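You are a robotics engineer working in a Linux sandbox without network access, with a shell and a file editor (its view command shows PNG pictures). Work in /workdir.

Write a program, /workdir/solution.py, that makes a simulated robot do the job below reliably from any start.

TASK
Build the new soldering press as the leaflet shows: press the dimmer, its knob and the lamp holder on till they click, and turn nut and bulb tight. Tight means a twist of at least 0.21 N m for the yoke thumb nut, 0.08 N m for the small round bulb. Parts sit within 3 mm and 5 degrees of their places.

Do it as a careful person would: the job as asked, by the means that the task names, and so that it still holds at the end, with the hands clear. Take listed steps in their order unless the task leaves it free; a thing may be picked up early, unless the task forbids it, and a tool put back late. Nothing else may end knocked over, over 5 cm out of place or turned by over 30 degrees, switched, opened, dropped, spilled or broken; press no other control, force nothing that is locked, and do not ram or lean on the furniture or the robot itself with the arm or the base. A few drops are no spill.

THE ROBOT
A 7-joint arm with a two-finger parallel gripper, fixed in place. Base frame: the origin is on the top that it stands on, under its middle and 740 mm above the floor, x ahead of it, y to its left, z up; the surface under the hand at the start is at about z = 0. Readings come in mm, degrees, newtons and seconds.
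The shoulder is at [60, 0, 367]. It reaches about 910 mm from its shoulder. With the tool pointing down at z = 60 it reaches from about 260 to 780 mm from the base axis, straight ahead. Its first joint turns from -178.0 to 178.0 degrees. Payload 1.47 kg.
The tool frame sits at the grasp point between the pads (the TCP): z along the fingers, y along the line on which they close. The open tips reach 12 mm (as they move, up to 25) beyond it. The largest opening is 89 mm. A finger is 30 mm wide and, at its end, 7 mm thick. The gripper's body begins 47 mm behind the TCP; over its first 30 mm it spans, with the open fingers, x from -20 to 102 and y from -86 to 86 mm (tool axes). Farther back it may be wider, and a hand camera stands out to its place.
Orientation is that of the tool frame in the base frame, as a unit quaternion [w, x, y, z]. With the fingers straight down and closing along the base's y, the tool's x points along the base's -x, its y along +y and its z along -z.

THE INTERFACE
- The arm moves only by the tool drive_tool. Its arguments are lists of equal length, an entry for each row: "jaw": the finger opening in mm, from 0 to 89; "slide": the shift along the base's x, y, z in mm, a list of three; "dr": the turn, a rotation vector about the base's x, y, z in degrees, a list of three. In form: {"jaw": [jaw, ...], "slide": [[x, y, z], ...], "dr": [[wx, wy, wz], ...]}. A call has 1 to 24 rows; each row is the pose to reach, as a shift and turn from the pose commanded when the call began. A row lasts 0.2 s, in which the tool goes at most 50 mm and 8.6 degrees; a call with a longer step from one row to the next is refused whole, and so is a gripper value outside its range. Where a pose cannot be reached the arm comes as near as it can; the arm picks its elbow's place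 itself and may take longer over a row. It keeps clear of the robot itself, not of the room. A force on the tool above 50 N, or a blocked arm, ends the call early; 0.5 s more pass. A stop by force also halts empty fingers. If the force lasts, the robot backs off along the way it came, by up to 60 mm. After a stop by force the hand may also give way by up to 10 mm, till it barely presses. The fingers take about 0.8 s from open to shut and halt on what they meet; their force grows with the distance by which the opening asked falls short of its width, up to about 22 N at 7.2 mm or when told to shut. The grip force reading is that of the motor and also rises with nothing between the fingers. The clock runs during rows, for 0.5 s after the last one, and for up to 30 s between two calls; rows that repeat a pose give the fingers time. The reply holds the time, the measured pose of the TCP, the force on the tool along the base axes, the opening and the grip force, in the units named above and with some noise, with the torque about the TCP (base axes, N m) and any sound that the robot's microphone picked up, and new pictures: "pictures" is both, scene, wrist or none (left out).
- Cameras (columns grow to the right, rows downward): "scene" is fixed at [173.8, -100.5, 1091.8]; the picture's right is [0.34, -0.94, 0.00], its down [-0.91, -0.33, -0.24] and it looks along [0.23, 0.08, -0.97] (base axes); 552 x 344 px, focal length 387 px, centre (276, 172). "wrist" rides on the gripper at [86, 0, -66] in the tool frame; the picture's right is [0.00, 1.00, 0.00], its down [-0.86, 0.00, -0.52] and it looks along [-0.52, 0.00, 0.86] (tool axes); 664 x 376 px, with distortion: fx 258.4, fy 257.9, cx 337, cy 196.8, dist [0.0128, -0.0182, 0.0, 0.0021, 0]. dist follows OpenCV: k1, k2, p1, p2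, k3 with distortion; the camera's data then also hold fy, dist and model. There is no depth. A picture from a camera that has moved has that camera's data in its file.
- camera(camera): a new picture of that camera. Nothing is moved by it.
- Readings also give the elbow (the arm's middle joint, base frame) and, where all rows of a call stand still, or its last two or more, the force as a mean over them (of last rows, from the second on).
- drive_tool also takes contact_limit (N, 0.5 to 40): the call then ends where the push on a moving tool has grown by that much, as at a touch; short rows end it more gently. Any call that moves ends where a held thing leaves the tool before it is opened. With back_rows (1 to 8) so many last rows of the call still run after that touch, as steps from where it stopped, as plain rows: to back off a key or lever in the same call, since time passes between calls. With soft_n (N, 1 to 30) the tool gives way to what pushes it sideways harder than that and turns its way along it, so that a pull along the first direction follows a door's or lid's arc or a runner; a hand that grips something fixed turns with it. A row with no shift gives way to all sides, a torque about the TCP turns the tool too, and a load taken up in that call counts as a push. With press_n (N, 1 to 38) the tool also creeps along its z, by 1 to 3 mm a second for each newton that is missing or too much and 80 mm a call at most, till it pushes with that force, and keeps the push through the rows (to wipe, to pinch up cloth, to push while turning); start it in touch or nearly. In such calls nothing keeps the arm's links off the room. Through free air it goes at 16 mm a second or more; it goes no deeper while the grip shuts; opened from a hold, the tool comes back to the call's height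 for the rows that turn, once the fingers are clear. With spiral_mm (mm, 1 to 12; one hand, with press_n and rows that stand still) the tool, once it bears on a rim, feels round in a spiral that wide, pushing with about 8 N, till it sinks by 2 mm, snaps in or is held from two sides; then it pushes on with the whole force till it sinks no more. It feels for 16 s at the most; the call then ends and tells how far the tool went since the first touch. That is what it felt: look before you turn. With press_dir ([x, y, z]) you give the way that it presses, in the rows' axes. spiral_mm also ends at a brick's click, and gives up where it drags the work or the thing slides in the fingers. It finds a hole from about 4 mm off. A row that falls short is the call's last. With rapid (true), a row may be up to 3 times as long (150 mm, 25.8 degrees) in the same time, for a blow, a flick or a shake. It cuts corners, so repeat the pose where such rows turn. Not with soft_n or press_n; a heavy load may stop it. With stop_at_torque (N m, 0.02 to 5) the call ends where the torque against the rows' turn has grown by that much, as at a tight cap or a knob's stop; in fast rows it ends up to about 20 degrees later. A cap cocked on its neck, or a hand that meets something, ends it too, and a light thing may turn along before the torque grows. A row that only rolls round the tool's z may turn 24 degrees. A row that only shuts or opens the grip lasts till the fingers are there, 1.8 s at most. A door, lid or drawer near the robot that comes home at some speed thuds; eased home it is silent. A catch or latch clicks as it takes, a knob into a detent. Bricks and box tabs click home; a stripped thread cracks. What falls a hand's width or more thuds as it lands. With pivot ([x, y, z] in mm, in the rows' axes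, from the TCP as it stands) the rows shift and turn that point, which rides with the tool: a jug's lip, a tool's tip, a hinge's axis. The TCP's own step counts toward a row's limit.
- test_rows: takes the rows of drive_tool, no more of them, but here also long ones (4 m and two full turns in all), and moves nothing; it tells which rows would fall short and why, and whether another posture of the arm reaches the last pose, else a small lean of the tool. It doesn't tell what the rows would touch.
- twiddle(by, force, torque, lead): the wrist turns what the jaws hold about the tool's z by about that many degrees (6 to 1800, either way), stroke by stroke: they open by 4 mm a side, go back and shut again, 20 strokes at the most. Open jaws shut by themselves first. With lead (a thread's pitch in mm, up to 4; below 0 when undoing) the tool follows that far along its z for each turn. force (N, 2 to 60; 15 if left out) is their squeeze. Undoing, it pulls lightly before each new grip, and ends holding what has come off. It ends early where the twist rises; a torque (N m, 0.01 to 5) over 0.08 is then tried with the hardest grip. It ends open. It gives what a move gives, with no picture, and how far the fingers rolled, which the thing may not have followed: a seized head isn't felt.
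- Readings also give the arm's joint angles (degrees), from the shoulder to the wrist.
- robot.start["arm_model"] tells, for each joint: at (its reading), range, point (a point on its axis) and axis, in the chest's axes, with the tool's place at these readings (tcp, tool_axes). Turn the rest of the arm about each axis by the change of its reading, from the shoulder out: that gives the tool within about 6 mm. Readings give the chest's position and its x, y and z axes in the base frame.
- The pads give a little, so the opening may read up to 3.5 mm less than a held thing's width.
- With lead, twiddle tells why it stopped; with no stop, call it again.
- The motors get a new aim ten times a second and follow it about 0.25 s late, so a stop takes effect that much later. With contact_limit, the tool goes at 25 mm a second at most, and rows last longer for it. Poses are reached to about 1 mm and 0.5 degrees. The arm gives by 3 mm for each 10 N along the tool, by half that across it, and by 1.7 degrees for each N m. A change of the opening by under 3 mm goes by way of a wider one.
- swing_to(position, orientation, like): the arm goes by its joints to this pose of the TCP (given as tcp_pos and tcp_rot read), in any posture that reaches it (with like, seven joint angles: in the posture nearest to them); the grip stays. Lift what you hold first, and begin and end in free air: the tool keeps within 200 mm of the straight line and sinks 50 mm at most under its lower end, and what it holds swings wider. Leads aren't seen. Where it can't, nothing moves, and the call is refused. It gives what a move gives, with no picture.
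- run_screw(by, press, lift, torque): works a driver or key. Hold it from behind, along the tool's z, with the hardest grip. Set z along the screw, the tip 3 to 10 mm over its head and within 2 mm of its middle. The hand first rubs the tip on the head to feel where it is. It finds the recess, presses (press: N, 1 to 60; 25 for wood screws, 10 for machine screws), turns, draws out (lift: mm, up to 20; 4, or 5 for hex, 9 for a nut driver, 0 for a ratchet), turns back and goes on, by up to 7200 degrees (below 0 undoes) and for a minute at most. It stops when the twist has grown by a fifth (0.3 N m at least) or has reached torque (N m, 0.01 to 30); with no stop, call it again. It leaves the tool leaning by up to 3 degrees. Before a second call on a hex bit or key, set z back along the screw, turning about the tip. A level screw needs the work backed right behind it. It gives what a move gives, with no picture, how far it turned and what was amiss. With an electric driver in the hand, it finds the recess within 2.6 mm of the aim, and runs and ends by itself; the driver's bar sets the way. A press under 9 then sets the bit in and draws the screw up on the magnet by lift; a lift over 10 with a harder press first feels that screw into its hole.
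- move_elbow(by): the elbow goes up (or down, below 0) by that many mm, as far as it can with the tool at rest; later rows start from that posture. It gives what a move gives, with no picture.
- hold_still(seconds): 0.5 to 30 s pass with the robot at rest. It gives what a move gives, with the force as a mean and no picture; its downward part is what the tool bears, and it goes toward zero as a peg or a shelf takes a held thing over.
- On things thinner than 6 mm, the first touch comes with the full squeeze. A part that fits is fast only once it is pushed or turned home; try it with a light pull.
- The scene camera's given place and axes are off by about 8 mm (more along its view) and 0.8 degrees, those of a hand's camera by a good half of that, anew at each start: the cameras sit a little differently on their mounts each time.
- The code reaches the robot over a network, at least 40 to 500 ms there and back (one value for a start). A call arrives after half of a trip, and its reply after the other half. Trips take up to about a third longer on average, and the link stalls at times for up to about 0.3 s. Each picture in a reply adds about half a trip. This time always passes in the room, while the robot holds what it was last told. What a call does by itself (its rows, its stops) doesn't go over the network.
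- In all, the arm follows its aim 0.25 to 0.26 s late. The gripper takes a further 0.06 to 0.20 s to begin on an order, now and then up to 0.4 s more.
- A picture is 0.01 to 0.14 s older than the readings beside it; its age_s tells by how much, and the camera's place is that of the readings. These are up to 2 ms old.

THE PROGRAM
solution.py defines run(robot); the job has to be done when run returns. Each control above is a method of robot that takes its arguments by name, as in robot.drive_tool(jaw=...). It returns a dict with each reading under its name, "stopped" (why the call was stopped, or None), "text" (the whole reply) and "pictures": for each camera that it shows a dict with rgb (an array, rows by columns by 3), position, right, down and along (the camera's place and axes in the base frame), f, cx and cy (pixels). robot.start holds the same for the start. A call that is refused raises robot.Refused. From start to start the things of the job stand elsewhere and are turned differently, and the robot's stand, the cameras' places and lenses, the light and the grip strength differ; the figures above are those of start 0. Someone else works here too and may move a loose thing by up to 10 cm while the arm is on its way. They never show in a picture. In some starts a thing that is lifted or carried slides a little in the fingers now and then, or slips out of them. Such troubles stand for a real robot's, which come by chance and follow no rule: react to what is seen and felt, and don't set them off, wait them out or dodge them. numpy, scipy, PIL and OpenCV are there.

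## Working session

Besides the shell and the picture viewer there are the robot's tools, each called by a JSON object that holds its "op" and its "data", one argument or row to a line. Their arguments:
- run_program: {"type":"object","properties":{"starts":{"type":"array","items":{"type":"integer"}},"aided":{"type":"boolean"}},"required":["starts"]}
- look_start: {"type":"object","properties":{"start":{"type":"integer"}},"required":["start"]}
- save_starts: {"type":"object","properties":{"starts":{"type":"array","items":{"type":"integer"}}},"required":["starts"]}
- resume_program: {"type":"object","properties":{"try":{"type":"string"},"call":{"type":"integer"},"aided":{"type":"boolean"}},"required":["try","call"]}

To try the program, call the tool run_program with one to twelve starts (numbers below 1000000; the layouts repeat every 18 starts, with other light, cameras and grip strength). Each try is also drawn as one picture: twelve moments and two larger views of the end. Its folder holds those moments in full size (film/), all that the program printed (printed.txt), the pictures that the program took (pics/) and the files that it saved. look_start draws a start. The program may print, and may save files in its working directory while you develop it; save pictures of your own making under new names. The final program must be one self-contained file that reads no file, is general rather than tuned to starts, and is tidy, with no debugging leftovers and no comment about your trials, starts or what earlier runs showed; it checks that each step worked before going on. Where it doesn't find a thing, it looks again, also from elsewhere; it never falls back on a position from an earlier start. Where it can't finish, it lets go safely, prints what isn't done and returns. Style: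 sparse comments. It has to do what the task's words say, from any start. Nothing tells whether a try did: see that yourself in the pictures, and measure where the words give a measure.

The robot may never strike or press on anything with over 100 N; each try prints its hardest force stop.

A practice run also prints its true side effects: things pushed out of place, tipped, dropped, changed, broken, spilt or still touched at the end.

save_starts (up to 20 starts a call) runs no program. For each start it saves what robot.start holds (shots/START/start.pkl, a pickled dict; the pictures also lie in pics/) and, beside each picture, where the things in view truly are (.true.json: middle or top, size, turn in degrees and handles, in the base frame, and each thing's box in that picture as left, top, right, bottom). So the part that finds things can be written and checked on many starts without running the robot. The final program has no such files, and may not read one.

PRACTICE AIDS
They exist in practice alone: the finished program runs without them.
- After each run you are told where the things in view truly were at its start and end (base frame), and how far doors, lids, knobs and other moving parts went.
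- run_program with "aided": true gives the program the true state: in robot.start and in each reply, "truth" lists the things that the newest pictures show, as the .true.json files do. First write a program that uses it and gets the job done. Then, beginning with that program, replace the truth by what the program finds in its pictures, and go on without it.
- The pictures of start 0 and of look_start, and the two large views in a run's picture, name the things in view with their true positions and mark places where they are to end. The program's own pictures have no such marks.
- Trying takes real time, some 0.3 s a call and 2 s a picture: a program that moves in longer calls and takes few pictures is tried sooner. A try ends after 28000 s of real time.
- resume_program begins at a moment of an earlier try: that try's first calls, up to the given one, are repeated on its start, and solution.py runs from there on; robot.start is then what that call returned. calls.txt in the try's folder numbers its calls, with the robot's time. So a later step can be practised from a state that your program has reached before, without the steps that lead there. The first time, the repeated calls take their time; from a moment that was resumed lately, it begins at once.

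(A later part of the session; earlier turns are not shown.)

```bash
cd /workdir; ls; wc -l src/* dev/*.py; cat src/10_geometry.py src/20_shapes.py
```

```text
dev
pics
runs
shots
solution.py
src
start0
v
   87 src/10_geometry.py
  145 src/20_shapes.py
  146 src/40_kinematics.py
  159 src/45_fitting.py
  128 src/50_arm.py
   47 dev/arm0.py
   33 dev/base0.py
   15 dev/cam.py
   15 dev/crops.py
   11 dev/fk0.py
   15 dev/gripview.py
  233 dev/k.py
   13 dev/leaf.py
   12 dev/m1.py
   30 dev/m2.py
   33 dev/m3.py
   37 dev/m4.py
   22 dev/m5.py
   45 dev/measure.py
    8 dev/mont.py
   12 dev/t1.py
 1246 total
"""Builds the soldering press. Lengths are in mm, angles in degrees, poses are 4 x 4 matrices."""
import cv2
import numpy as np
from scipy.spatial.transform import Rotation

X, Y, Z = np.eye(3)


def unit(v):
    v = np.asarray(v, float)
    return v / np.maximum(np.linalg.norm(v, axis=-1, keepdims=True), 1e-9)


def shift(*v):
    T = np.eye(4)
    T[:3, 3] = np.ravel(v)
    return T


def turn(axis, angle=1.0):
    T = np.eye(4)
    T[:3, :3] = cv2.Rodrigues(np.radians(np.asarray(axis, float) * angle))[0]
    return T


def frame(x, y, z, origin=(0, 0, 0)):
    T = shift(origin)
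    T[:3, :3] = np.array([x, y, z]).T
    return T


def inv(T):
    out = np.eye(4)
    out[:3, :3] = T[:3, :3].T
    out[:3, 3] = -T[:3, :3].T @ T[:3, 3]
    return out


def apply(T, points):
    return np.asarray(points, float) @ T[:3, :3].T + T[:3, 3]


def rotvec(T):
    return Rotation.from_matrix(T[..., :3, :3]).as_rotvec(degrees=True)


def about(point, T):
    return shift(point) @ T @ shift(-np.asarray(point, float))


def gap(A, B):
    """Distance and angle between two poses."""
    return np.linalg.norm(A[:3, 3] - B[:3, 3]), np.linalg.norm(rotvec(A @ inv(B)))


def blend(A, B, share):
    T = turn(rotvec(B @ inv(A)), share) @ A
    T[:3, 3] = A[:3, 3] + share * (B[:3, 3] - A[:3, 3])
    return T


def line(A, B, step=20.0, angle=5.0):
    d, a = gap(A, B)
    n = max(1, int(np.ceil(max(d / step, a / angle))))
    return [blend(A, B, (i + 1) / n) for i in range(n)]


def angle_between(a, b):
    return np.degrees(np.arccos(np.clip(unit(a) @ unit(b), -1, 1)))


def swing_onto(a, b):
    """The least turn that takes direction a to direction b."""
    axis = np.cross(a, b)
    if np.linalg.norm(axis) < 1e-9:
        axis = np.cross(a, X if abs(a[0]) < 0.9 else Y)
    return turn(unit(axis), angle_between(a, b))


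def heading(T):
    return np.degrees(np.arctan2(T[1, 0], T[0, 0]))


def compass(angle):
    return np.array([np.cos(np.radians(angle)), np.sin(np.radians(angle)), 0.0])


# ---------------------------------------------------------------- shapes

def block(x, y, z):
    low, high = np.array([x, y, z], float).T
    return shift((low + high) / 2), (high - low) / 2, False


def post(r, z, x=0.0, y=0.0):
    return shift(x, y, sum(z) / 2), np.array([r, r, (z[1] - z[0]) / 2]), True


def moved(T, blocks, grow=0.0):
    return [(T @ B, half + grow, is_round) for B, half, is_round in blocks]


class Shape:
    """Edges and outlines to look for in pictures, and the blocks that make up the body."""

    def __init__(self, pitch=2.5):
        self.pitch = pitch
        self.creases = np.zeros((0, 12))  # point, direction, normals of the two faces
        self.flanks = np.zeros((0, 6))  # axis x, y, height, radius, normal's radial and axial part
        self.domes = []
        self.blocks = []

    def steps(self, length, least=1):
        n = max(least, int(length / self.pitch + 0.37))
        return (np.arange(n)[:, None] + 0.5) / n

    def crease(self, *columns):
        self.creases = np.vstack([self.creases, np.hstack(np.broadcast_arrays(*columns))])

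    def edge(self, a, b, one, other):
        a, b = np.array(a, float), np.array(b, float)
        self.crease(a + self.steps(np.linalg.norm(b - a)) * (b - a), unit(b - a), one, other)

    def ring(self, r, z, x=0.0, y=0.0, one=(0, 1), other=(0, 1)):
        a = 2 * np.pi * self.steps(2 * np.pi * r, 12)
        out = np.cos(a) * X + np.sin(a) * Y
        self.crease(r * out + (x, y, z), np.cross(Z, out), one[0] * out + one[1] * Z, other[0] * out + other[1] * Z)
        return self

    def bore(self, r, z, x=0.0, y=0.0):
        return self.ring(r, z[1], x, y).ring(r, z[0], x, y, (0, -1), (0, -1))

    def prism(self, corners, z, foot=True):
        corners = np.column_stack([corners, np.zeros(len(corners))])
        sides = unit(np.cross(np.roll(corners, -1, 0) - corners, Z))
        for i, a in enumerate(corners):
            b = corners[(i + 1) % len(corners)]
            self.edge(a + z[1] * Z, b + z[1] * Z, sides[i], Z)
            if foot:
                self.edge(a + z[0] * Z, b + z[0] * Z, sides[i], -Z)
                self.edge(a + z[0] * Z, a + z[1] * Z, sides[i], sides[i - 1])
        return self

    def box(self, x, y, z, foot=True):
        self.blocks.append(block(x, y, z))
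        return self.prism([(x[0], y[0]), (x[1], y[0]), (x[1], y[1]), (x[0], y[1])], z, foot)

    def tee(self, half_bar, half_depth, half_stem, stem_end, height):
        a, b, c = half_bar, half_depth, half_stem
        side = np.sign(stem_end)
        corners = side * np.array([(-a, -b), (a, -b), (a, b), (c, b), (c, abs(stem_end)), (-c, abs(stem_end)),
                                   (-c, b), (-a, b)])
        self.blocks += [block((-a, a), (-b, b), (0, height)), block((-c, c), sorted((0, stem_end)), (0, height))]
        return self.prism(corners, (0, height))

    def lathe(self, profile, x=0.0, y=0.0):
        """A round body from (radius, height) pairs, bottom to top."""
        p = np.array([(0, profile[0][1])] + list(profile) + [(0, profile[-1][1])], float)
        along = np.diff(p, axis=0)
        normal = unit(along[:, ::-1] * (1, -1))
        for i in range(len(along)):
            if i and normal[i] @ normal[i - 1] < 0.8:
                self.ring(p[i, 0], p[i, 1], x, y, normal[i - 1], normal[i])
            if along[i, 1] > 0:
                spots = p[i] + self.steps(np.linalg.norm(along[i])) * along[i]
                self.flanks = np.vstack([self.flanks] + [(x, y, z, r, *normal[i]) for r, z in spots])
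                self.blocks.append(post(min(p[i:i + 2, 0]), p[i:i + 2, 1], x, y))
        return self

    def dome(self, r, z, lowest):
        self.domes.append((r, z, lowest))
        self.blocks += [post(0.8 * r, (z - 0.6 * r, z + 0.6 * r)), post(0.98 * r, (z - 0.2 * r, z + 0.2 * r))]
        return self

    def add(self, other, T):
        creases = np.hstack([apply(T, other.creases[:, :3])] +
                            [other.creases[:, k:k + 3] @ T[:3, :3].T for k in (3, 6, 9)])
        self.creases = np.vstack([self.creases, creases])
        self.flanks = np.vstack([self.flanks, np.hstack([apply(T, other.flanks[:, :3]), other.flanks[:, 3:]])])
        self.blocks += moved(T, other.blocks)
        return self

    def contour(self, eye):
        """Points on the edges, the directions across them, and which face the eye."""
        c = self.creases
        sight = unit(eye - c[:, :3])
        facing = np.column_stack([(c[:, 6:9] * sight).sum(1), (c[:, 9:] * sight).sum(1)])
        points, across = [c[:, :3]], [unit(np.cross(c[:, 3:6], sight))]
        shown = [(facing.max(1) > 0.08) & (np.abs((c[:, 3:6] * sight).sum(1)) < 0.95)]
        f = self.flanks
        d = eye - f[:, :3]
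        cos = (f[:, 3] - f[:, 5] * d[:, 2] / f[:, 4]) / np.maximum(np.hypot(d[:, 0], d[:, 1]), 1e-6)
        for side in (-1, 1):
            a = (np.arctan2(d[:, 1], d[:, 0]) + side * np.arccos(np.clip(cos, -1, 1)))[:, None]
            out = np.cos(a) * X + np.sin(a) * Y
            points.append(f[:, :3] + f[:, 3:4] * out)
            across.append(f[:, 4:5] * out + f[:, 5:] * Z)
            shown.append((np.abs(cos) < 0.95) & (np.abs(unit(d)[:, 2]) < 0.975))
        for r, z, lowest in self.domes:
            d = eye - z * Z
            lean = r / np.linalg.norm(d)
            a = 2 * np.pi * self.steps(2 * np.pi * r)
            out = apply(swing_onto(Z, d), np.sqrt(1 - lean ** 2) * (np.cos(a) * X + np.sin(a) * Y) + lean * Z)
            points.append(z * Z + r * out)
            across.append(out)
            shown.append(points[-1][:, 2] > lowest)
        return np.vstack(points), np.vstack(across), np.concatenate(shown)


def hidden(points, eye, blocks):
    """Which points have a block between them and the eye."""
    if not blocks or not len(points):
        return np.zeros(len(points), bool)
    T, half, is_round = (np.array(column) for column in zip(*blocks))
    middle = points.mean(0)
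    sight = unit(eye - middle)
    offset = T[:, :3, 3] - middle
    off_line = np.linalg.norm(offset - np.maximum(offset @ sight, 0)[:, None] * sight, axis=1)
    near = off_line < np.linalg.norm(half, axis=1) + np.linalg.norm(points - middle, axis=1).max()
    T, half, is_round = T[near], half[near][:, None], is_round[near]
    p = (points - T[:, None, :3, 3]) @ T[:, :3, :3]
    d = (eye - T[:, None, :3, 3]) @ T[:, :3, :3] - p + 1e-7
    a, b = (-half - p) / d, (half - p) / d
    enter, leave = np.minimum(a, b).max(2), np.maximum(a, b).min(2)
    p, d, r = p[is_round, :, :2], d[is_round, :, :2], half[is_round, :, 0]
    dd, pd = (d * d).sum(2), (p * d).sum(2)
    root = np.sqrt(np.maximum(pd * pd - dd * ((p * p).sum(2) - r * r), 0))
    enter[is_round] = np.maximum(enter[is_round], (-pd - root) / dd)
    leave[is_round] = np.minimum(leave[is_round], (-pd + root) / dd)
    return (np.maximum(enter, 0) + 1e-4 < np.minimum(leave, 1)).any(0)
```

```bash
cd /workdir; cat src/40_kinematics.py src/45_fitting.py
```

```text
# ---------------------------------------------------------------- the arm's shape

SHOULDER = np.array([60.0, 0, 367])
LINKS = {2: (52.5, 0, 293), 3: (-77.5, 0, 342.5), 5: (-76, 0, 246.8)}
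JOINT_LOW = np.array([-170, -110, -170, 32, -170, -88, -168.0])
JOINT_HIGH = np.array([170, 112, 170, 176, 170, 170, 168.0])
CAMERA = frame(Y, unit([-0.856, 0, -0.517]), unit([-0.517, 0, 0.856]), (86, 0, -66))


def chain(q):
    """Joint frames, joint places and tool poses for rows of joint angles."""
    q = np.radians(np.atleast_2d(q))
    n = len(q)
    R, p = np.tile(np.eye(3), (n, 1, 1)), np.tile(SHOULDER, (n, 1))
    frames, places = [], []
    for i in range(7):
        a, b = (2, 0) if i % 2 else (0, 1)
        c, s = np.cos(q[:, i, None]), np.sin(q[:, i, None])
        R, old = R.copy(), R
        R[:, :, a] = c * old[:, :, a] + s * old[:, :, b]
        R[:, :, b] = c * old[:, :, b] - s * old[:, :, a]
        frames.append(R)
        places.append(p)
        if i in LINKS:
            p = p + R @ np.array(LINKS[i], float)
    tool = np.tile(np.eye(4), (n, 1, 1))
    tool[:, :3, :3], tool[:, :3, 3] = R * [-1, -1, 1], p
    return frames, places, tool


def first_guess(T):
    z = T[:, :3, 2]
    w = T[:, :3, 3] - 246.8 * z - SHOULDER
    out = unit(w * [1, 1, 0])
    side = np.cross(Z, out)
    x6 = unit(np.cross(side, z))
    w = w + 76 * x6
    a, b = 297.7, 351.2
    d = np.clip(np.linalg.norm(w, axis=1), 100, 640)
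    bend = np.arccos((d * d - a * a - b * b) / (2 * a * b))
    lean = np.arctan2((w * out).sum(1), w[:, 2]) - np.arctan2(b * np.sin(bend), a + b * np.cos(bend))
    q = np.zeros((len(T), 7))
    q[:, 0] = np.degrees(np.arctan2(out[:, 1], out[:, 0]))
    q[:, 1] = np.degrees(lean) - 10.2
    q[:, 3] = np.degrees(bend) + 22.9
    q[:, 5] = np.degrees(np.arctan2((z * out).sum(1), z[:, 2])) % 360 - q[:, 1] - q[:, 3]
    x7 = -T[:, :3, 0]
    q[:, 6] = np.degrees(np.arctan2((x7 * np.cross(z, x6)).sum(1), (x7 * x6).sum(1)))
    return q


def solve(T, seed=None, rounds=16):
    """Joint angles with the elbow up for each pose, and how much room is left to the joints' limits."""
    T = np.asarray(T).reshape(-1, 4, 4)
    q = first_guess(T) if seed is None else np.broadcast_to(seed, (len(T), 7)).copy()
    for k in range(rounds + 1):
        frames, places, tool = chain(q)
        e = np.hstack([(T[:, :3, 3] - tool[:, :3, 3]) / 300,
                       0.5 * np.cross(tool[:, :3, :3], T[:, :3, :3], axis=1).sum(2)])
        if k == rounds:
            break
        axes = np.stack([R[:, :, 1 if i % 2 else 2] for i, R in enumerate(frames)], 1)
        arms = tool[:, None, :3, 3] - np.stack(places, 1)
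        J = np.concatenate([np.cross(axes, arms) / 300, axes], 2)
        pull = -np.radians(q) * [0, 0, 0.4, 0, 0.12, 0, 0] * (k < rounds - 4)
        rest = e - np.einsum('nij,ni->nj', J, pull)
        step = pull + (J @ np.linalg.solve(J.transpose(0, 2, 1) @ J + 4e-4 * np.eye(6), rest[..., None]))[..., 0]
        q = q + np.degrees(step) / np.maximum(1, np.abs(step).max(1, keepdims=True) / 0.4)
    room = np.minimum(q - JOINT_LOW, JOINT_HIGH - q).min(1)
    facing = (tool[:, :3, :3] * T[:, :3, :3]).sum((1, 2)) > 2.9
    return q, np.where((np.abs(e).max(1) < 0.004) & facing, room, -99.0)


def tip_reach(opening):
    return np.interp(opening, [0, 10, 20, 35, 50, 70, 89], [24.8, 25.3, 25.3, 24.7, 22.9, 18.8, 12.4])


def balls(xs, ys, zs, r):
    return [(x, y, z, r) for x in xs for y in ys for z in zs]


def hand_balls(opening):
    """Spheres that fill the fingers and the hand, in tool axes."""
    y, z = opening / 2, tip_reach(opening)
    finger = (balls((-12, -6, 0, 6, 12), [y + 3.5], (z - 3.2, z - 9, z - 15), 3.7)
              + balls((-15, 15), (y + 1, y + 6), [z - 0.5], 0.5)
              + balls((-10, 0, 10), [y + 6.5], (z - 22, z - 30, z - 38), 7)
              + balls((-7, 7), [y + 13], [z - 50], 11)
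              + balls((-4, 4), [y + 21], [z - 67], 13)
              + balls([0], [np.interp(opening, [0, 89], [43, 74])], [np.interp(opening, [0, 89], [-58, -80])], 14))
    finger = np.array(finger)
    body = (balls((-10, 10), (-36, -18, 0, 18, 36), [-61], 15)
            + balls([0], (-24, 0, 24), [-84], 28) + balls([0], (-18, 18), [-115], 34)
            + balls([0], [0], (-150, -180), 46) + balls([0], (-42, 42), [-172], 14)
            + balls([-44], (-8, 8), (-95, -112, -130), 15)
            + [(90, 0, -78, 23), (66, 0, -104, 11), (48, 0, -118, 12)])
    return np.vstack([finger, finger * [1, -1, 1, 1], body])


def arm_balls(q):
    """Spheres along the forearm and the wrist, for rows of joint angles."""
    frames, places, _ = chain(q)
    spots = [(3, (0, 0, 0), 62), (3, (-60, 0, 50), 56), (3, (-77, 0, 110), 52), (3, (-77, 0, 160), 52),
             (4, (0, 0, -130), 58), (4, (0, 0, -70), 66), (4, (0, 45, 0), 46), (4, (0, -45, 0), 46),
             (5, (0, 0, 0), 50), (5, (-76, 0, 0), 50), (5, (-76, 0, 45), 46), (5, (-38, 0, 20), 48)]
    return np.stack([np.column_stack([places[j] + frames[j] @ np.array(p, float), np.full(len(places[j]), r)])
                     for j, p, r in spots], 1)


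def placed(T, spheres):
    """The spheres as seen from outside, for each of the poses."""
    T = np.asarray(T).reshape(-1, 4, 4)
    centres = spheres[:, :3] @ T[:, :3, :3].transpose(0, 2, 1) + T[:, None, :3, 3]
    return np.concatenate([centres, np.broadcast_to(spheres[:, 3:], centres.shape[:2] + (1,))], 2)


def clearance(spheres, blocks):
    """Least distance of each set of spheres from the blocks: (pose, half sizes, round or not)."""
    best = np.full(len(spheres), 60.0)
    if not len(spheres):
        return best
    flat = spheres.reshape(-1, 4).astype(np.float32)
    owner = np.repeat(np.arange(len(spheres)), spheres.shape[1])
    low, high = (flat[:, :3] - flat[:, 3:] - 25).T.copy(), (flat[:, :3] + flat[:, 3:] + 25).T.copy()
    for T, half, is_round in blocks:
        span = np.abs(T[:3, :3]) @ half
        a, b = T[:3, 3] - span, T[:3, 3] + span
        near = np.flatnonzero((low[2] < b[2]) & (low[0] < b[0]) & (high[0] > a[0])
                              & (low[1] < b[1]) & (high[1] > a[1]))
        if not len(near):
            continue
        d = np.abs((flat[near, :3] - T[:3, 3]) @ T[:3, :3])
        d = np.column_stack([np.hypot(d[:, 0], d[:, 1]), d[:, 2]]) - half[1:] if is_round else d - half
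        dist = np.linalg.norm(np.maximum(d, 0), axis=1) + np.minimum(d.max(1), 0) - flat[near, 3]
        np.minimum.at(best, owner[near], dist)
    return best


def camera_pose(target, direction, distance, roll=0.0):
    """Tool pose whose camera sees the target in the middle; at roll 0 the picture's top is away from the robot."""
    along = unit(direction)
    out = unit((np.asarray(target) - SHOULDER) * [1, 1, 0])
    right = unit(np.cross(along, apply(turn(Z, roll), out)))
    return frame(right, np.cross(along, right), along, target - distance * along) @ inv(CAMERA)


# ---------------------------------------------------------------- fitting shapes to pictures

def finger_blocks(opening):
    y, z = opening / 2, tip_reach(opening)
    one = [((-16.5, 16.5), (y - 0.6, y + 8), (z - 18, z + 1.2)), ((-17, 17), (y - 0.6, y + 15), (z - 45, z - 15)),
           ((-20, 20), (y - 1, y + 26), (z - 60, z - 38)), ((-20, 20), (y - 6, y + 44), (z - 100, z - 54))]
    return [block(x, sorted(side * np.array(ys)), zs) for x, ys, zs in one for side in (-1, 1)]


class View:
    """A picture with its camera. The mount corrects the given place of the hand's camera."""

    def __init__(self, picture, tool=None, opening=89.0, mount=None):
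        self.rgb = picture['rgb']
        self.given = frame(picture['right'], picture['down'], picture['along'], picture['position'])
        self.mount = np.eye(4) if mount is None else mount
        self.focus = np.array([picture['f'], picture.get('fy', picture['f'])])
        self.centre = np.array([picture['cx'], picture['cy']]) - 0.5
        self.dist = picture.get('dist', np.zeros(5))
        self.size = np.array(self.rgb.shape[1::-1])
        self.tool = tool
        self.fingers = [] if tool is None else moved(tool, finger_blocks(opening))
        self.tone = cv2.GaussianBlur(np.sqrt(self.rgb.astype(np.float32) + 6) * 16, (0, 0), 0.6)

    @property
    def camera(self):
        return self.given @ self.mount

    @property
    def eye(self):
        return self.camera[:3, 3]

    def project(self, points):
        p = apply(inv(self.camera), points)
        depth = np.maximum(p[..., 2], 1)
        x, y = np.clip(p[..., 0] / depth, -2, 2), np.clip(p[..., 1] / depth, -2, 2)
        k1, k2, p1, p2, k3 = self.dist
        r2 = x * x + y * y
        s = np.minimum(r2, 2.6)
        g = 1 + s * (k1 + s * (k2 + s * k3))
        bent = np.stack([x * g + 2 * p1 * x * y + p2 * (r2 + 2 * x * x),
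                         y * g + 2 * p2 * x * y + p1 * (r2 + 2 * y * y)], -1)
        return self.centre + self.focus * bent

    def inside(self, pixels, margin=3):
        return ((pixels > margin) & (pixels < self.size - 1 - margin)).all(-1)

    def sample(self, image, pixels):
        return cv2.remap(image, pixels.astype(np.float32), None, cv2.INTER_LINEAR, borderMode=cv2.BORDER_REPLICATE)

    def on_plane(self, pixels, height):
        flat = (np.asarray(pixels, float) - self.centre) / self.focus
        rays = np.concatenate([flat, np.ones(flat.shape[:-1] + (1,))], -1) @ self.camera[:3, :3].T
        return self.eye + rays * (height - self.eye[2]) / np.minimum(rays[..., 2:], -1e-3)

    def visible(self, shape, T, screens=()):
        points, across, shown = shape.contour(apply(inv(T), self.eye))
        points, across = apply(T, points), across @ T[:3, :3].T
        shown &= self.inside(self.project(points))
        own = moved(T, shape.blocks, -0.25)
        shown[shown] = ~hidden(points[shown], self.eye, own + self.fingers + list(screens))
        return points[shown], across[shown], shown

    def edges_near(self, points, across, reach):
        """Offsets (px) and strengths of the edges found across each point, and how the offset moves with it."""
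        pixels = self.project(points)
        slope = np.stack([self.project(points + 0.1 * e) - pixels for e in np.eye(3)], 2) * 10
        along = unit(np.einsum('nij,nj->ni', slope, np.cross(across, unit(self.eye - points))))
        normal = along[:, ::-1] * (1, -1)
        offsets = np.arange(-reach - 1.5, reach + 1.6, 0.5)
        track = pixels[:, None] + offsets[:, None] * normal[:, None]
        left, middle, right = (self.sample(self.tone, track + s * along[:, None]) for s in (-1.2, 0, 1.2))
        mean = (left + middle + right) / 3
        step = np.linalg.norm(mean[:, 2:] - mean[:, :-2], axis=2)
        sideways = np.linalg.norm(left - right, axis=2)[:, 1:-1] / 2.4
        a, b, c = step[:, :-2], step[:, 1:-1], step[:, 2:]
        peak = (b >= a) & (b > c)
        where = offsets[2:-2] + 0.25 * (a - c) / np.minimum(a - 2 * b + c, -1e-6) * peak
        clean = np.maximum(b - 2 * sideways[:, 1:-1], 0)
        strength = peak * clean ** 2 / (clean ** 2 + 25) * (0.5 + 0.5 * b / (step.max(1, keepdims=True) + 1e-6))
        return where, strength, np.einsum('ni,nij->nj', normal, slope)


def pulls(where, strength, offset, width):
    """Each point's distance to its likeliest edge, and the trust in it."""
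    miss = where - offset[:, None]
    weight = strength * np.exp(-0.5 * (miss / width) ** 2)
    total = weight.sum(1)
    return (weight * miss).sum(1) / (total + 1e-9), weight.max(1) * np.minimum(total / (total + 0.02), 1)


class Fit:
    def __init__(self, pose, support, count, spread):
        self.pose, self.support, self.count, self.spread = pose, support, count, spread


def fit(shape, start, views, slack, screens=(), axes=np.eye(4), pivot=None, widths=(4, 2, 1, 0.6)):
    """The pose near the start at which the shape's edges lie on the pictures' edges.

    slack holds the expected errors of the start: three shifts and three turns along the given axes.
    """
    pivot = apply(start, shape.creases[:, :3].mean(0)) if pivot is None else pivot
    basis = np.kron(np.eye(2), axes[:3, :3]) * np.multiply(slack, [1, 1, 1] + [np.pi / 180] * 3)
    x, T = np.zeros(6), start
    for width in widths:
        rows, found = [], []
        for view in views:
            points, across, _ = view.visible(shape, T, screens)
            if len(points) > 3:
                where, strength, slope = view.edges_near(points, across, np.ceil(2.2 * width))
                rows.append(np.hstack([slope, np.cross(points - pivot - basis[:3] @ x, slope)]) @ basis)
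                found.append((where, strength))
        if not rows:
            return Fit(start, 0.0, 0, np.array(slack, float))
        J, dx = np.vstack(rows), np.zeros(6)
        where, strength = (np.vstack(column) for column in zip(*found))
        for _ in range(6):
            miss, trust = pulls(where, strength, J @ dx, width)
            W = J.T * trust / (0.6 + 0.35 * width) ** 2
            H = W @ J + np.eye(6)
            dx = dx + np.linalg.solve(H, W @ miss - x - dx)
        x = x + dx
        twist = basis @ x
        T = shift(twist[:3]) @ about(pivot, turn(np.degrees(twist[3:]))) @ start
    trust = pulls(where, strength, J @ dx, 0.8)[1]
    return Fit(T, trust.mean(), len(trust), np.sqrt(np.diag(np.linalg.inv(H))) * slack)


def calibrate(things, views, mount, widths):
    """Fits the camera's mount (in place) together with the places of things that stand on the bench."""
    poses = [T for _, T in things]
    slack = np.array([6, 6, 6, 0.015, 0.015, 0.015] + [30, 30, 0.5, 0.2] * len(things))
    x = np.zeros(len(slack))
    for width in widths:
        rows, found = [], []
        for view in views:
            for k, ((shape, _), T) in enumerate(zip(things, poses)):
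                others = sum((moved(P, s.blocks) for (s, _), P in zip(things, poses) if P is not T), [])
                points, across, _ = view.visible(shape, T, others)
                if len(points) > 3:
                    where, strength, slope = view.edges_near(points, across, np.ceil(2.2 * width))
                    R = view.camera[:3, :3]
                    J = np.zeros((len(points), len(slack)))
                    J[:, :6] = -np.hstack([slope @ R, np.cross(points - view.eye, slope) @ R])
                    J[:, 6 + 4 * k:10 + 4 * k] = np.column_stack([slope, np.cross(points - T[:3, 3], slope)[:, 2]])
                    rows.append(J * slack)
                    found.append((where, strength))
        J, dx = np.vstack(rows), np.zeros(len(slack))
        where, strength = (np.vstack(column) for column in zip(*found))
        for _ in range(6):
            miss, trust = pulls(where, strength, J @ dx, width)
            W = J.T * trust / (0.6 + 0.35 * width) ** 2
            dx = dx + np.linalg.solve(W @ J + np.eye(len(slack)), W @ miss - x - dx)
        x, step = x + dx, dx * slack
        mount[:] = mount @ shift(step[:3]) @ turn(np.degrees(step[3:6]))
        poses = [shift(s[:3]) @ T @ turn(Z, np.degrees(s[3])) for s, T in zip(step[6:].reshape(-1, 4), poses)]
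    return poses, pulls(where, strength, J @ dx, 0.8)[1].mean()
```

```bash
cd /workdir; cat src/50_arm.py; cat solution.py | tail -120
```

```text
# ---------------------------------------------------------------- moving

class Trouble(Exception):
    pass


def tool_pose(reading):
    w, x, y, z = reading['tcp_rot']
    T = shift(reading['tcp_pos'])
    T[:3, :3] = Rotation.from_quat([x, y, z, w]).as_matrix()
    return T


def room_for(T, q, blocks, hand):
    return np.minimum(clearance(placed(T, hand), blocks), clearance(arm_balls(q), blocks))


def spaced(path, step, angle=8.0):
    """Rows along a dense path, none longer than the given step."""
    rows, last = [], path[0]
    for T, after in zip(path[1:], path[2:] + [None]):
        if after is None or np.any(np.array(gap(last, after)) > (step, angle)):
            rows += line(last, T, step, angle)
            last = T
    return rows


class Arm:
    def __init__(self, robot):
        self.robot = robot
        self.reading = robot.start
        self.aim = tool_pose(robot.start)
        self.jaw = 89.0

    @property
    def pose(self):
        return tool_pose(self.reading)

    @property
    def joints(self):
        return np.array(self.reading['joint angles'])

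    @property
    def opening(self):
        return self.reading['opening']

    def call(self, name, **arguments):
        try:
            self.reading = getattr(self.robot, name)(**arguments)
        except self.robot.Refused as refusal:
            raise Trouble(f'{name} was refused: {refusal}')
        return self.reading

    def rows(self, poses, jaw=None, **options):
        """Runs through the poses; tells whether the last one was reached without a stop."""
        self.jaw = self.jaw if jaw is None else float(np.clip(jaw, 0, 89))
        poses = list(poses)
        while poses:
            some, poses = poses[:24], poses[24:]
            self.call('drive_tool', jaw=[self.jaw] * len(some),
                      slide=[(T[:3, 3] - self.aim[:3, 3]).tolist() for T in some],
                      dr=[rotvec(T @ inv(self.aim)).tolist() for T in some], **options)
            self.aim = some[-1]
            if self.reading['stopped']:
                self.aim = self.pose
                return False
        return True

    def straight(self, goal, step=30.0, **options):
        return self.rows(line(self.aim, goal, step, 8), **options)

    def route(self, goal, q_goal, blocks, hand):
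        """Up, across by the joints and down again, as low as is clear of the blocks."""
        start, q_start = self.aim, self.joints
        ends = np.minimum(room_for([start, goal], [q_start, q_goal], blocks, hand), 14) - 2.5
        lowest = min(start[2, 3], goal[2, 3])
        for height in lowest + np.array([0, 50, 100, 150, 200, 260, 320, 400]):
            for way in (0, 1, 2):
                legs = []
                for T, q in ((start, q_start), (goal, q_goal)):
                    rise = max(0, height - T[2, 3])
                    back = (Z, -T[:3, 2], unit(2 * Z - unit((T[:3, 3] - SHOULDER) * [1, 1, 0])))[way]
                    leg = [T] + line(T, shift(back * rise / max(back[2], 0.5)) @ T, 12)
                    legs.append((leg,) + solve(leg, q))
                (up, q_up, room_up), (down, q_down, room_down) = legs
                if min(room_up[-1], room_down[-1]) < -1.5:
                    continue
                n = int(np.abs(q_down[-1] - q_up[-1]).max() / 1.5 + gap(up[-1], down[-1])[0] / 25) + 2
                q_mid = np.linspace(q_up[-1], q_down[-1], n)
                across = [up[-1]] + list(chain(q_mid[1:-1])[2]) + [down[-1]]
                path = up + across + down[::-1]
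                room = room_for(path, np.vstack([q_up, q_mid, q_down[::-1]]), blocks, hand)
                run = np.cumsum([0] + [np.dot(gap(a, b), (1, 2)) for a, b in zip(path, path[1:])])
                need = np.minimum(np.minimum(ends[0] + 0.08 * np.maximum(run - 60, 0),
                                             ends[1] + 0.08 * np.maximum(run[-1] - run - 60, 0)), 18)
                if np.all(room >= need):
                    return up, across, down[::-1]
        return None

    def travel(self, goal, q_goal, blocks, hand):
        for _ in range(3):
            legs = self.route(goal, q_goal, blocks, hand)
            if legs is None:
                raise Trouble('no clear way')
            up, across, down = legs
            first = spaced(up, 35) + spaced(across, 46) + [across[-1]]
            rest = spaced(down, 35) + [goal]
            far = np.abs(q_goal - self.joints).max() > 25
            if not self.rows(first if far else first + rest):
                raise Trouble(f'stopped on the way: {self.reading["stopped"]}')
            if far:
                self.take_posture(solve(self.aim, q_goal)[0][0])
                if not self.rows(rest):
                    raise Trouble(f'stopped on the way: {self.reading["stopped"]}')
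            distance, angle = gap(self.pose, goal)
            if distance < 4 and angle < 2:
                return
            self.aim = self.pose
        raise Trouble('the arm falls short')

    def take_posture(self, q):
        """Brings the elbow back to where the plan has it."""
        elbow = chain([q, self.joints])[1][3]
        if np.linalg.norm(elbow[0] - elbow[1]) > 35:
            x, y, z, w = Rotation.from_matrix(self.aim[:3, :3]).as_quat()
            self.call('swing_to', position=self.aim[:3, 3].tolist(), orientation=[w, x, y, z], like=q.tolist())


        except self.robot.Refused as refusal:
            raise Trouble(f'{name} was refused: {refusal}')
        return self.reading

    def rows(self, poses, jaw=None, **options):
        """Runs through the poses; tells whether the last one was reached without a stop."""
        self.jaw = self.jaw if jaw is None else float(np.clip(jaw, 0, 89))
        poses = list(poses)
        while poses:
            some, poses = poses[:24], poses[24:]
            self.call('drive_tool', jaw=[self.jaw] * len(some),
                      slide=[(T[:3, 3] - self.aim[:3, 3]).tolist() for T in some],
                      dr=[rotvec(T @ inv(self.aim)).tolist() for T in some], **options)
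            self.aim = some[-1]
            if self.reading['stopped']:
                self.aim = self.pose
                return False
        return True

    def straight(self, goal, step=30.0, **options):
        return self.rows(line(self.aim, goal, step, 8), **options)

    def route(self, goal, q_goal, blocks, hand):
        """Up, across by the joints and down again, as low as is clear of the blocks."""
        start, q_start = self.aim, self.joints
        ends = np.minimum(room_for([start, goal], [q_start, q_goal], blocks, hand), 14) - 2.5
        lowest = min(start[2, 3], goal[2, 3])
        for height in lowest + np.array([0, 50, 100, 150, 200, 260, 320, 400]):
            for way in (0, 1, 2):
                legs = []
                for T, q in ((start, q_start), (goal, q_goal)):
                    rise = max(0, height - T[2, 3])
                    back = (Z, -T[:3, 2], unit(2 * Z - unit((T[:3, 3] - SHOULDER) * [1, 1, 0])))[way]
                    leg = [T] + line(T, shift(back * rise / max(back[2], 0.5)) @ T, 12)
                    legs.append((leg,) + solve(leg, q))
                (up, q_up, room_up), (down, q_down, room_down) = legs
                if min(room_up[-1], room_down[-1]) < -1.5:
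                    continue
                n = int(np.abs(q_down[-1] - q_up[-1]).max() / 1.5 + gap(up[-1], down[-1])[0] / 25) + 2
                q_mid = np.linspace(q_up[-1], q_down[-1], n)
                across = [up[-1]] + list(chain(q_mid[1:-1])[2]) + [down[-1]]
                path = up + across + down[::-1]
                room = room_for(path, np.vstack([q_up, q_mid, q_down[::-1]]), blocks, hand)
                run = np.cumsum([0] + [np.dot(gap(a, b), (1, 2)) for a, b in zip(path, path[1:])])
                need = np.minimum(np.minimum(ends[0] + 0.08 * np.maximum(run - 60, 0),
                                             ends[1] + 0.08 * np.maximum(run[-1] - run - 60, 0)), 18)
                if np.all(room >= need):
                    return up, across, down[::-1]
        return None

    def travel(self, goal, q_goal, blocks, hand):
        for _ in range(3):
            legs = self.route(goal, q_goal, blocks, hand)
            if legs is None:
                raise Trouble('no clear way')
            up, across, down = legs
            first = spaced(up, 35) + spaced(across, 46) + [across[-1]]
            rest = spaced(down, 35) + [goal]
            far = np.abs(q_goal - self.joints).max() > 25
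            if not self.rows(first if far else first + rest):
                raise Trouble(f'stopped on the way: {self.reading["stopped"]}')
            if far:
                self.take_posture(solve(self.aim, q_goal)[0][0])
                if not self.rows(rest):
                    raise Trouble(f'stopped on the way: {self.reading["stopped"]}')
            distance, angle = gap(self.pose, goal)
            if distance < 4 and angle < 2:
                return
            self.aim = self.pose
        raise Trouble('the arm falls short')

    def take_posture(self, q):
        """Brings the elbow back to where the plan has it."""
        elbow = chain([q, self.joints])[1][3]
        if np.linalg.norm(elbow[0] - elbow[1]) > 35:
            x, y, z, w = Rotation.from_matrix(self.aim[:3, :3]).as_quat()
            self.call('swing_to', position=self.aim[:3, 3].tolist(), orientation=[w, x, y, z], like=q.tolist())


import pickle,time
def run(robot):
    np.set_printoptions(precision=1,suppress=True,linewidth=150)
    a=Arm(robot); log=[]
    box=lambda T,*h:(T,np.array(h,float),False)
    tr=robot.start['truth']; S=[t for t in tr if t['name']=='press iron'][0]
    ST=shift(S['centre'][0],S['centre'][1],0)@turn(Z,S['yaw'])@shift(0,-100,0)
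    B=shift(470,-86,0)@turn(Z,-45)
    blocks=[box(shift(0,0,-50),2000,2000,50),box(shift(-10,55,50),150,190,55),box(B@shift(0,0,25),110,75,25),box(B@shift(0,57,115),26,18,115),
      box(ST@shift(0,0,15),52,130,15),box(B@shift(0,349,135),215,100,135),box(shift(728,-104,22),40,40,25),box(shift(735,-204,14)@turn(Z,-37),27,100,14)]
    for t in tr: blocks.append(box(shift(t['centre'])@turn(Z,t['yaw']),*(np.array(t['size'])/2)))
    hand=hand_balls(89)
    def shot(tag,Ts):
        q,room=solve(Ts); cl=room_for(Ts,q,blocks,hand)
        for T,qq,r,c in zip(Ts,q,room,cl):
            if r>4 and c>12 and T[2,2]<-.5:
                t=time.time()
                try: a.travel(T,qq,blocks,hand)
                except Trouble as e: print(tag,e); continue
                print(tag,round(time.time()-t,1),a.reading['t'],a.joints-qq)
                log.append((tag,dict(a.reading,pictures=robot.camera(camera='wrist')['pictures']))); return True
    def views(tag,c,dirs,dists):
        for el,az in dirs:
            d=-Z*np.cos(np.radians(el))+compass(az)*np.sin(np.radians(el)); Ts=[]
            for dist in dists:
                for roll in (0,30,-30,60,-60,90,-90):
                    if el==0: Ts.append(camera_pose(c,d,dist,roll*1.5))
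                    else:
                        right=apply(turn(d,roll),unit(np.cross(Z,d))); Ts.append(frame(right,np.cross(d,right),d,c-dist*d)@inv(CAMERA))
            shot(tag,Ts)
    views('base',apply(B,(0,-10,30)),[(0,0),(30,45),(45,45),(45,90),(45,135),(50,0),(40,225),(40,-45)],(190,230,280,340))
    views('base',apply(B,(-50,-20,20)),[(10,45),(50,45)],(150,190))
    views('base',apply(B,(50,-20,20)),[(10,45),(50,45)],(150,190))
    views('column',apply(B,(0,57,200)),[(0,0),(50,45),(70,135),(70,0)],(150,190))
    views('bulb',np.array([728,-104,19.]),[(0,0),(35,-40),(35,50),(40,180)],(150,190))
    views('block',np.array([735,-204,19.]),[(0,0),(35,-40),(40,50)],(170,210))
    views('spacer',apply(ST,(0,-80,45)),[(0,0),(45,54),(65,54),(60,130)],(150,190,230))
    views('rod',apply(ST,(0,50,150)),[(0,0),(60,54),(75,54),(75,130)],(160,200,260))
    views('rod',apply(ST,(0,50,60)),[(65,54),(70,130)],(200,260))
    views('plate',np.array([130,100,100.]),[(20,180),(40,210)],(300,350))
    pickle.dump((log,{}),open('log.pkl','wb'))
```

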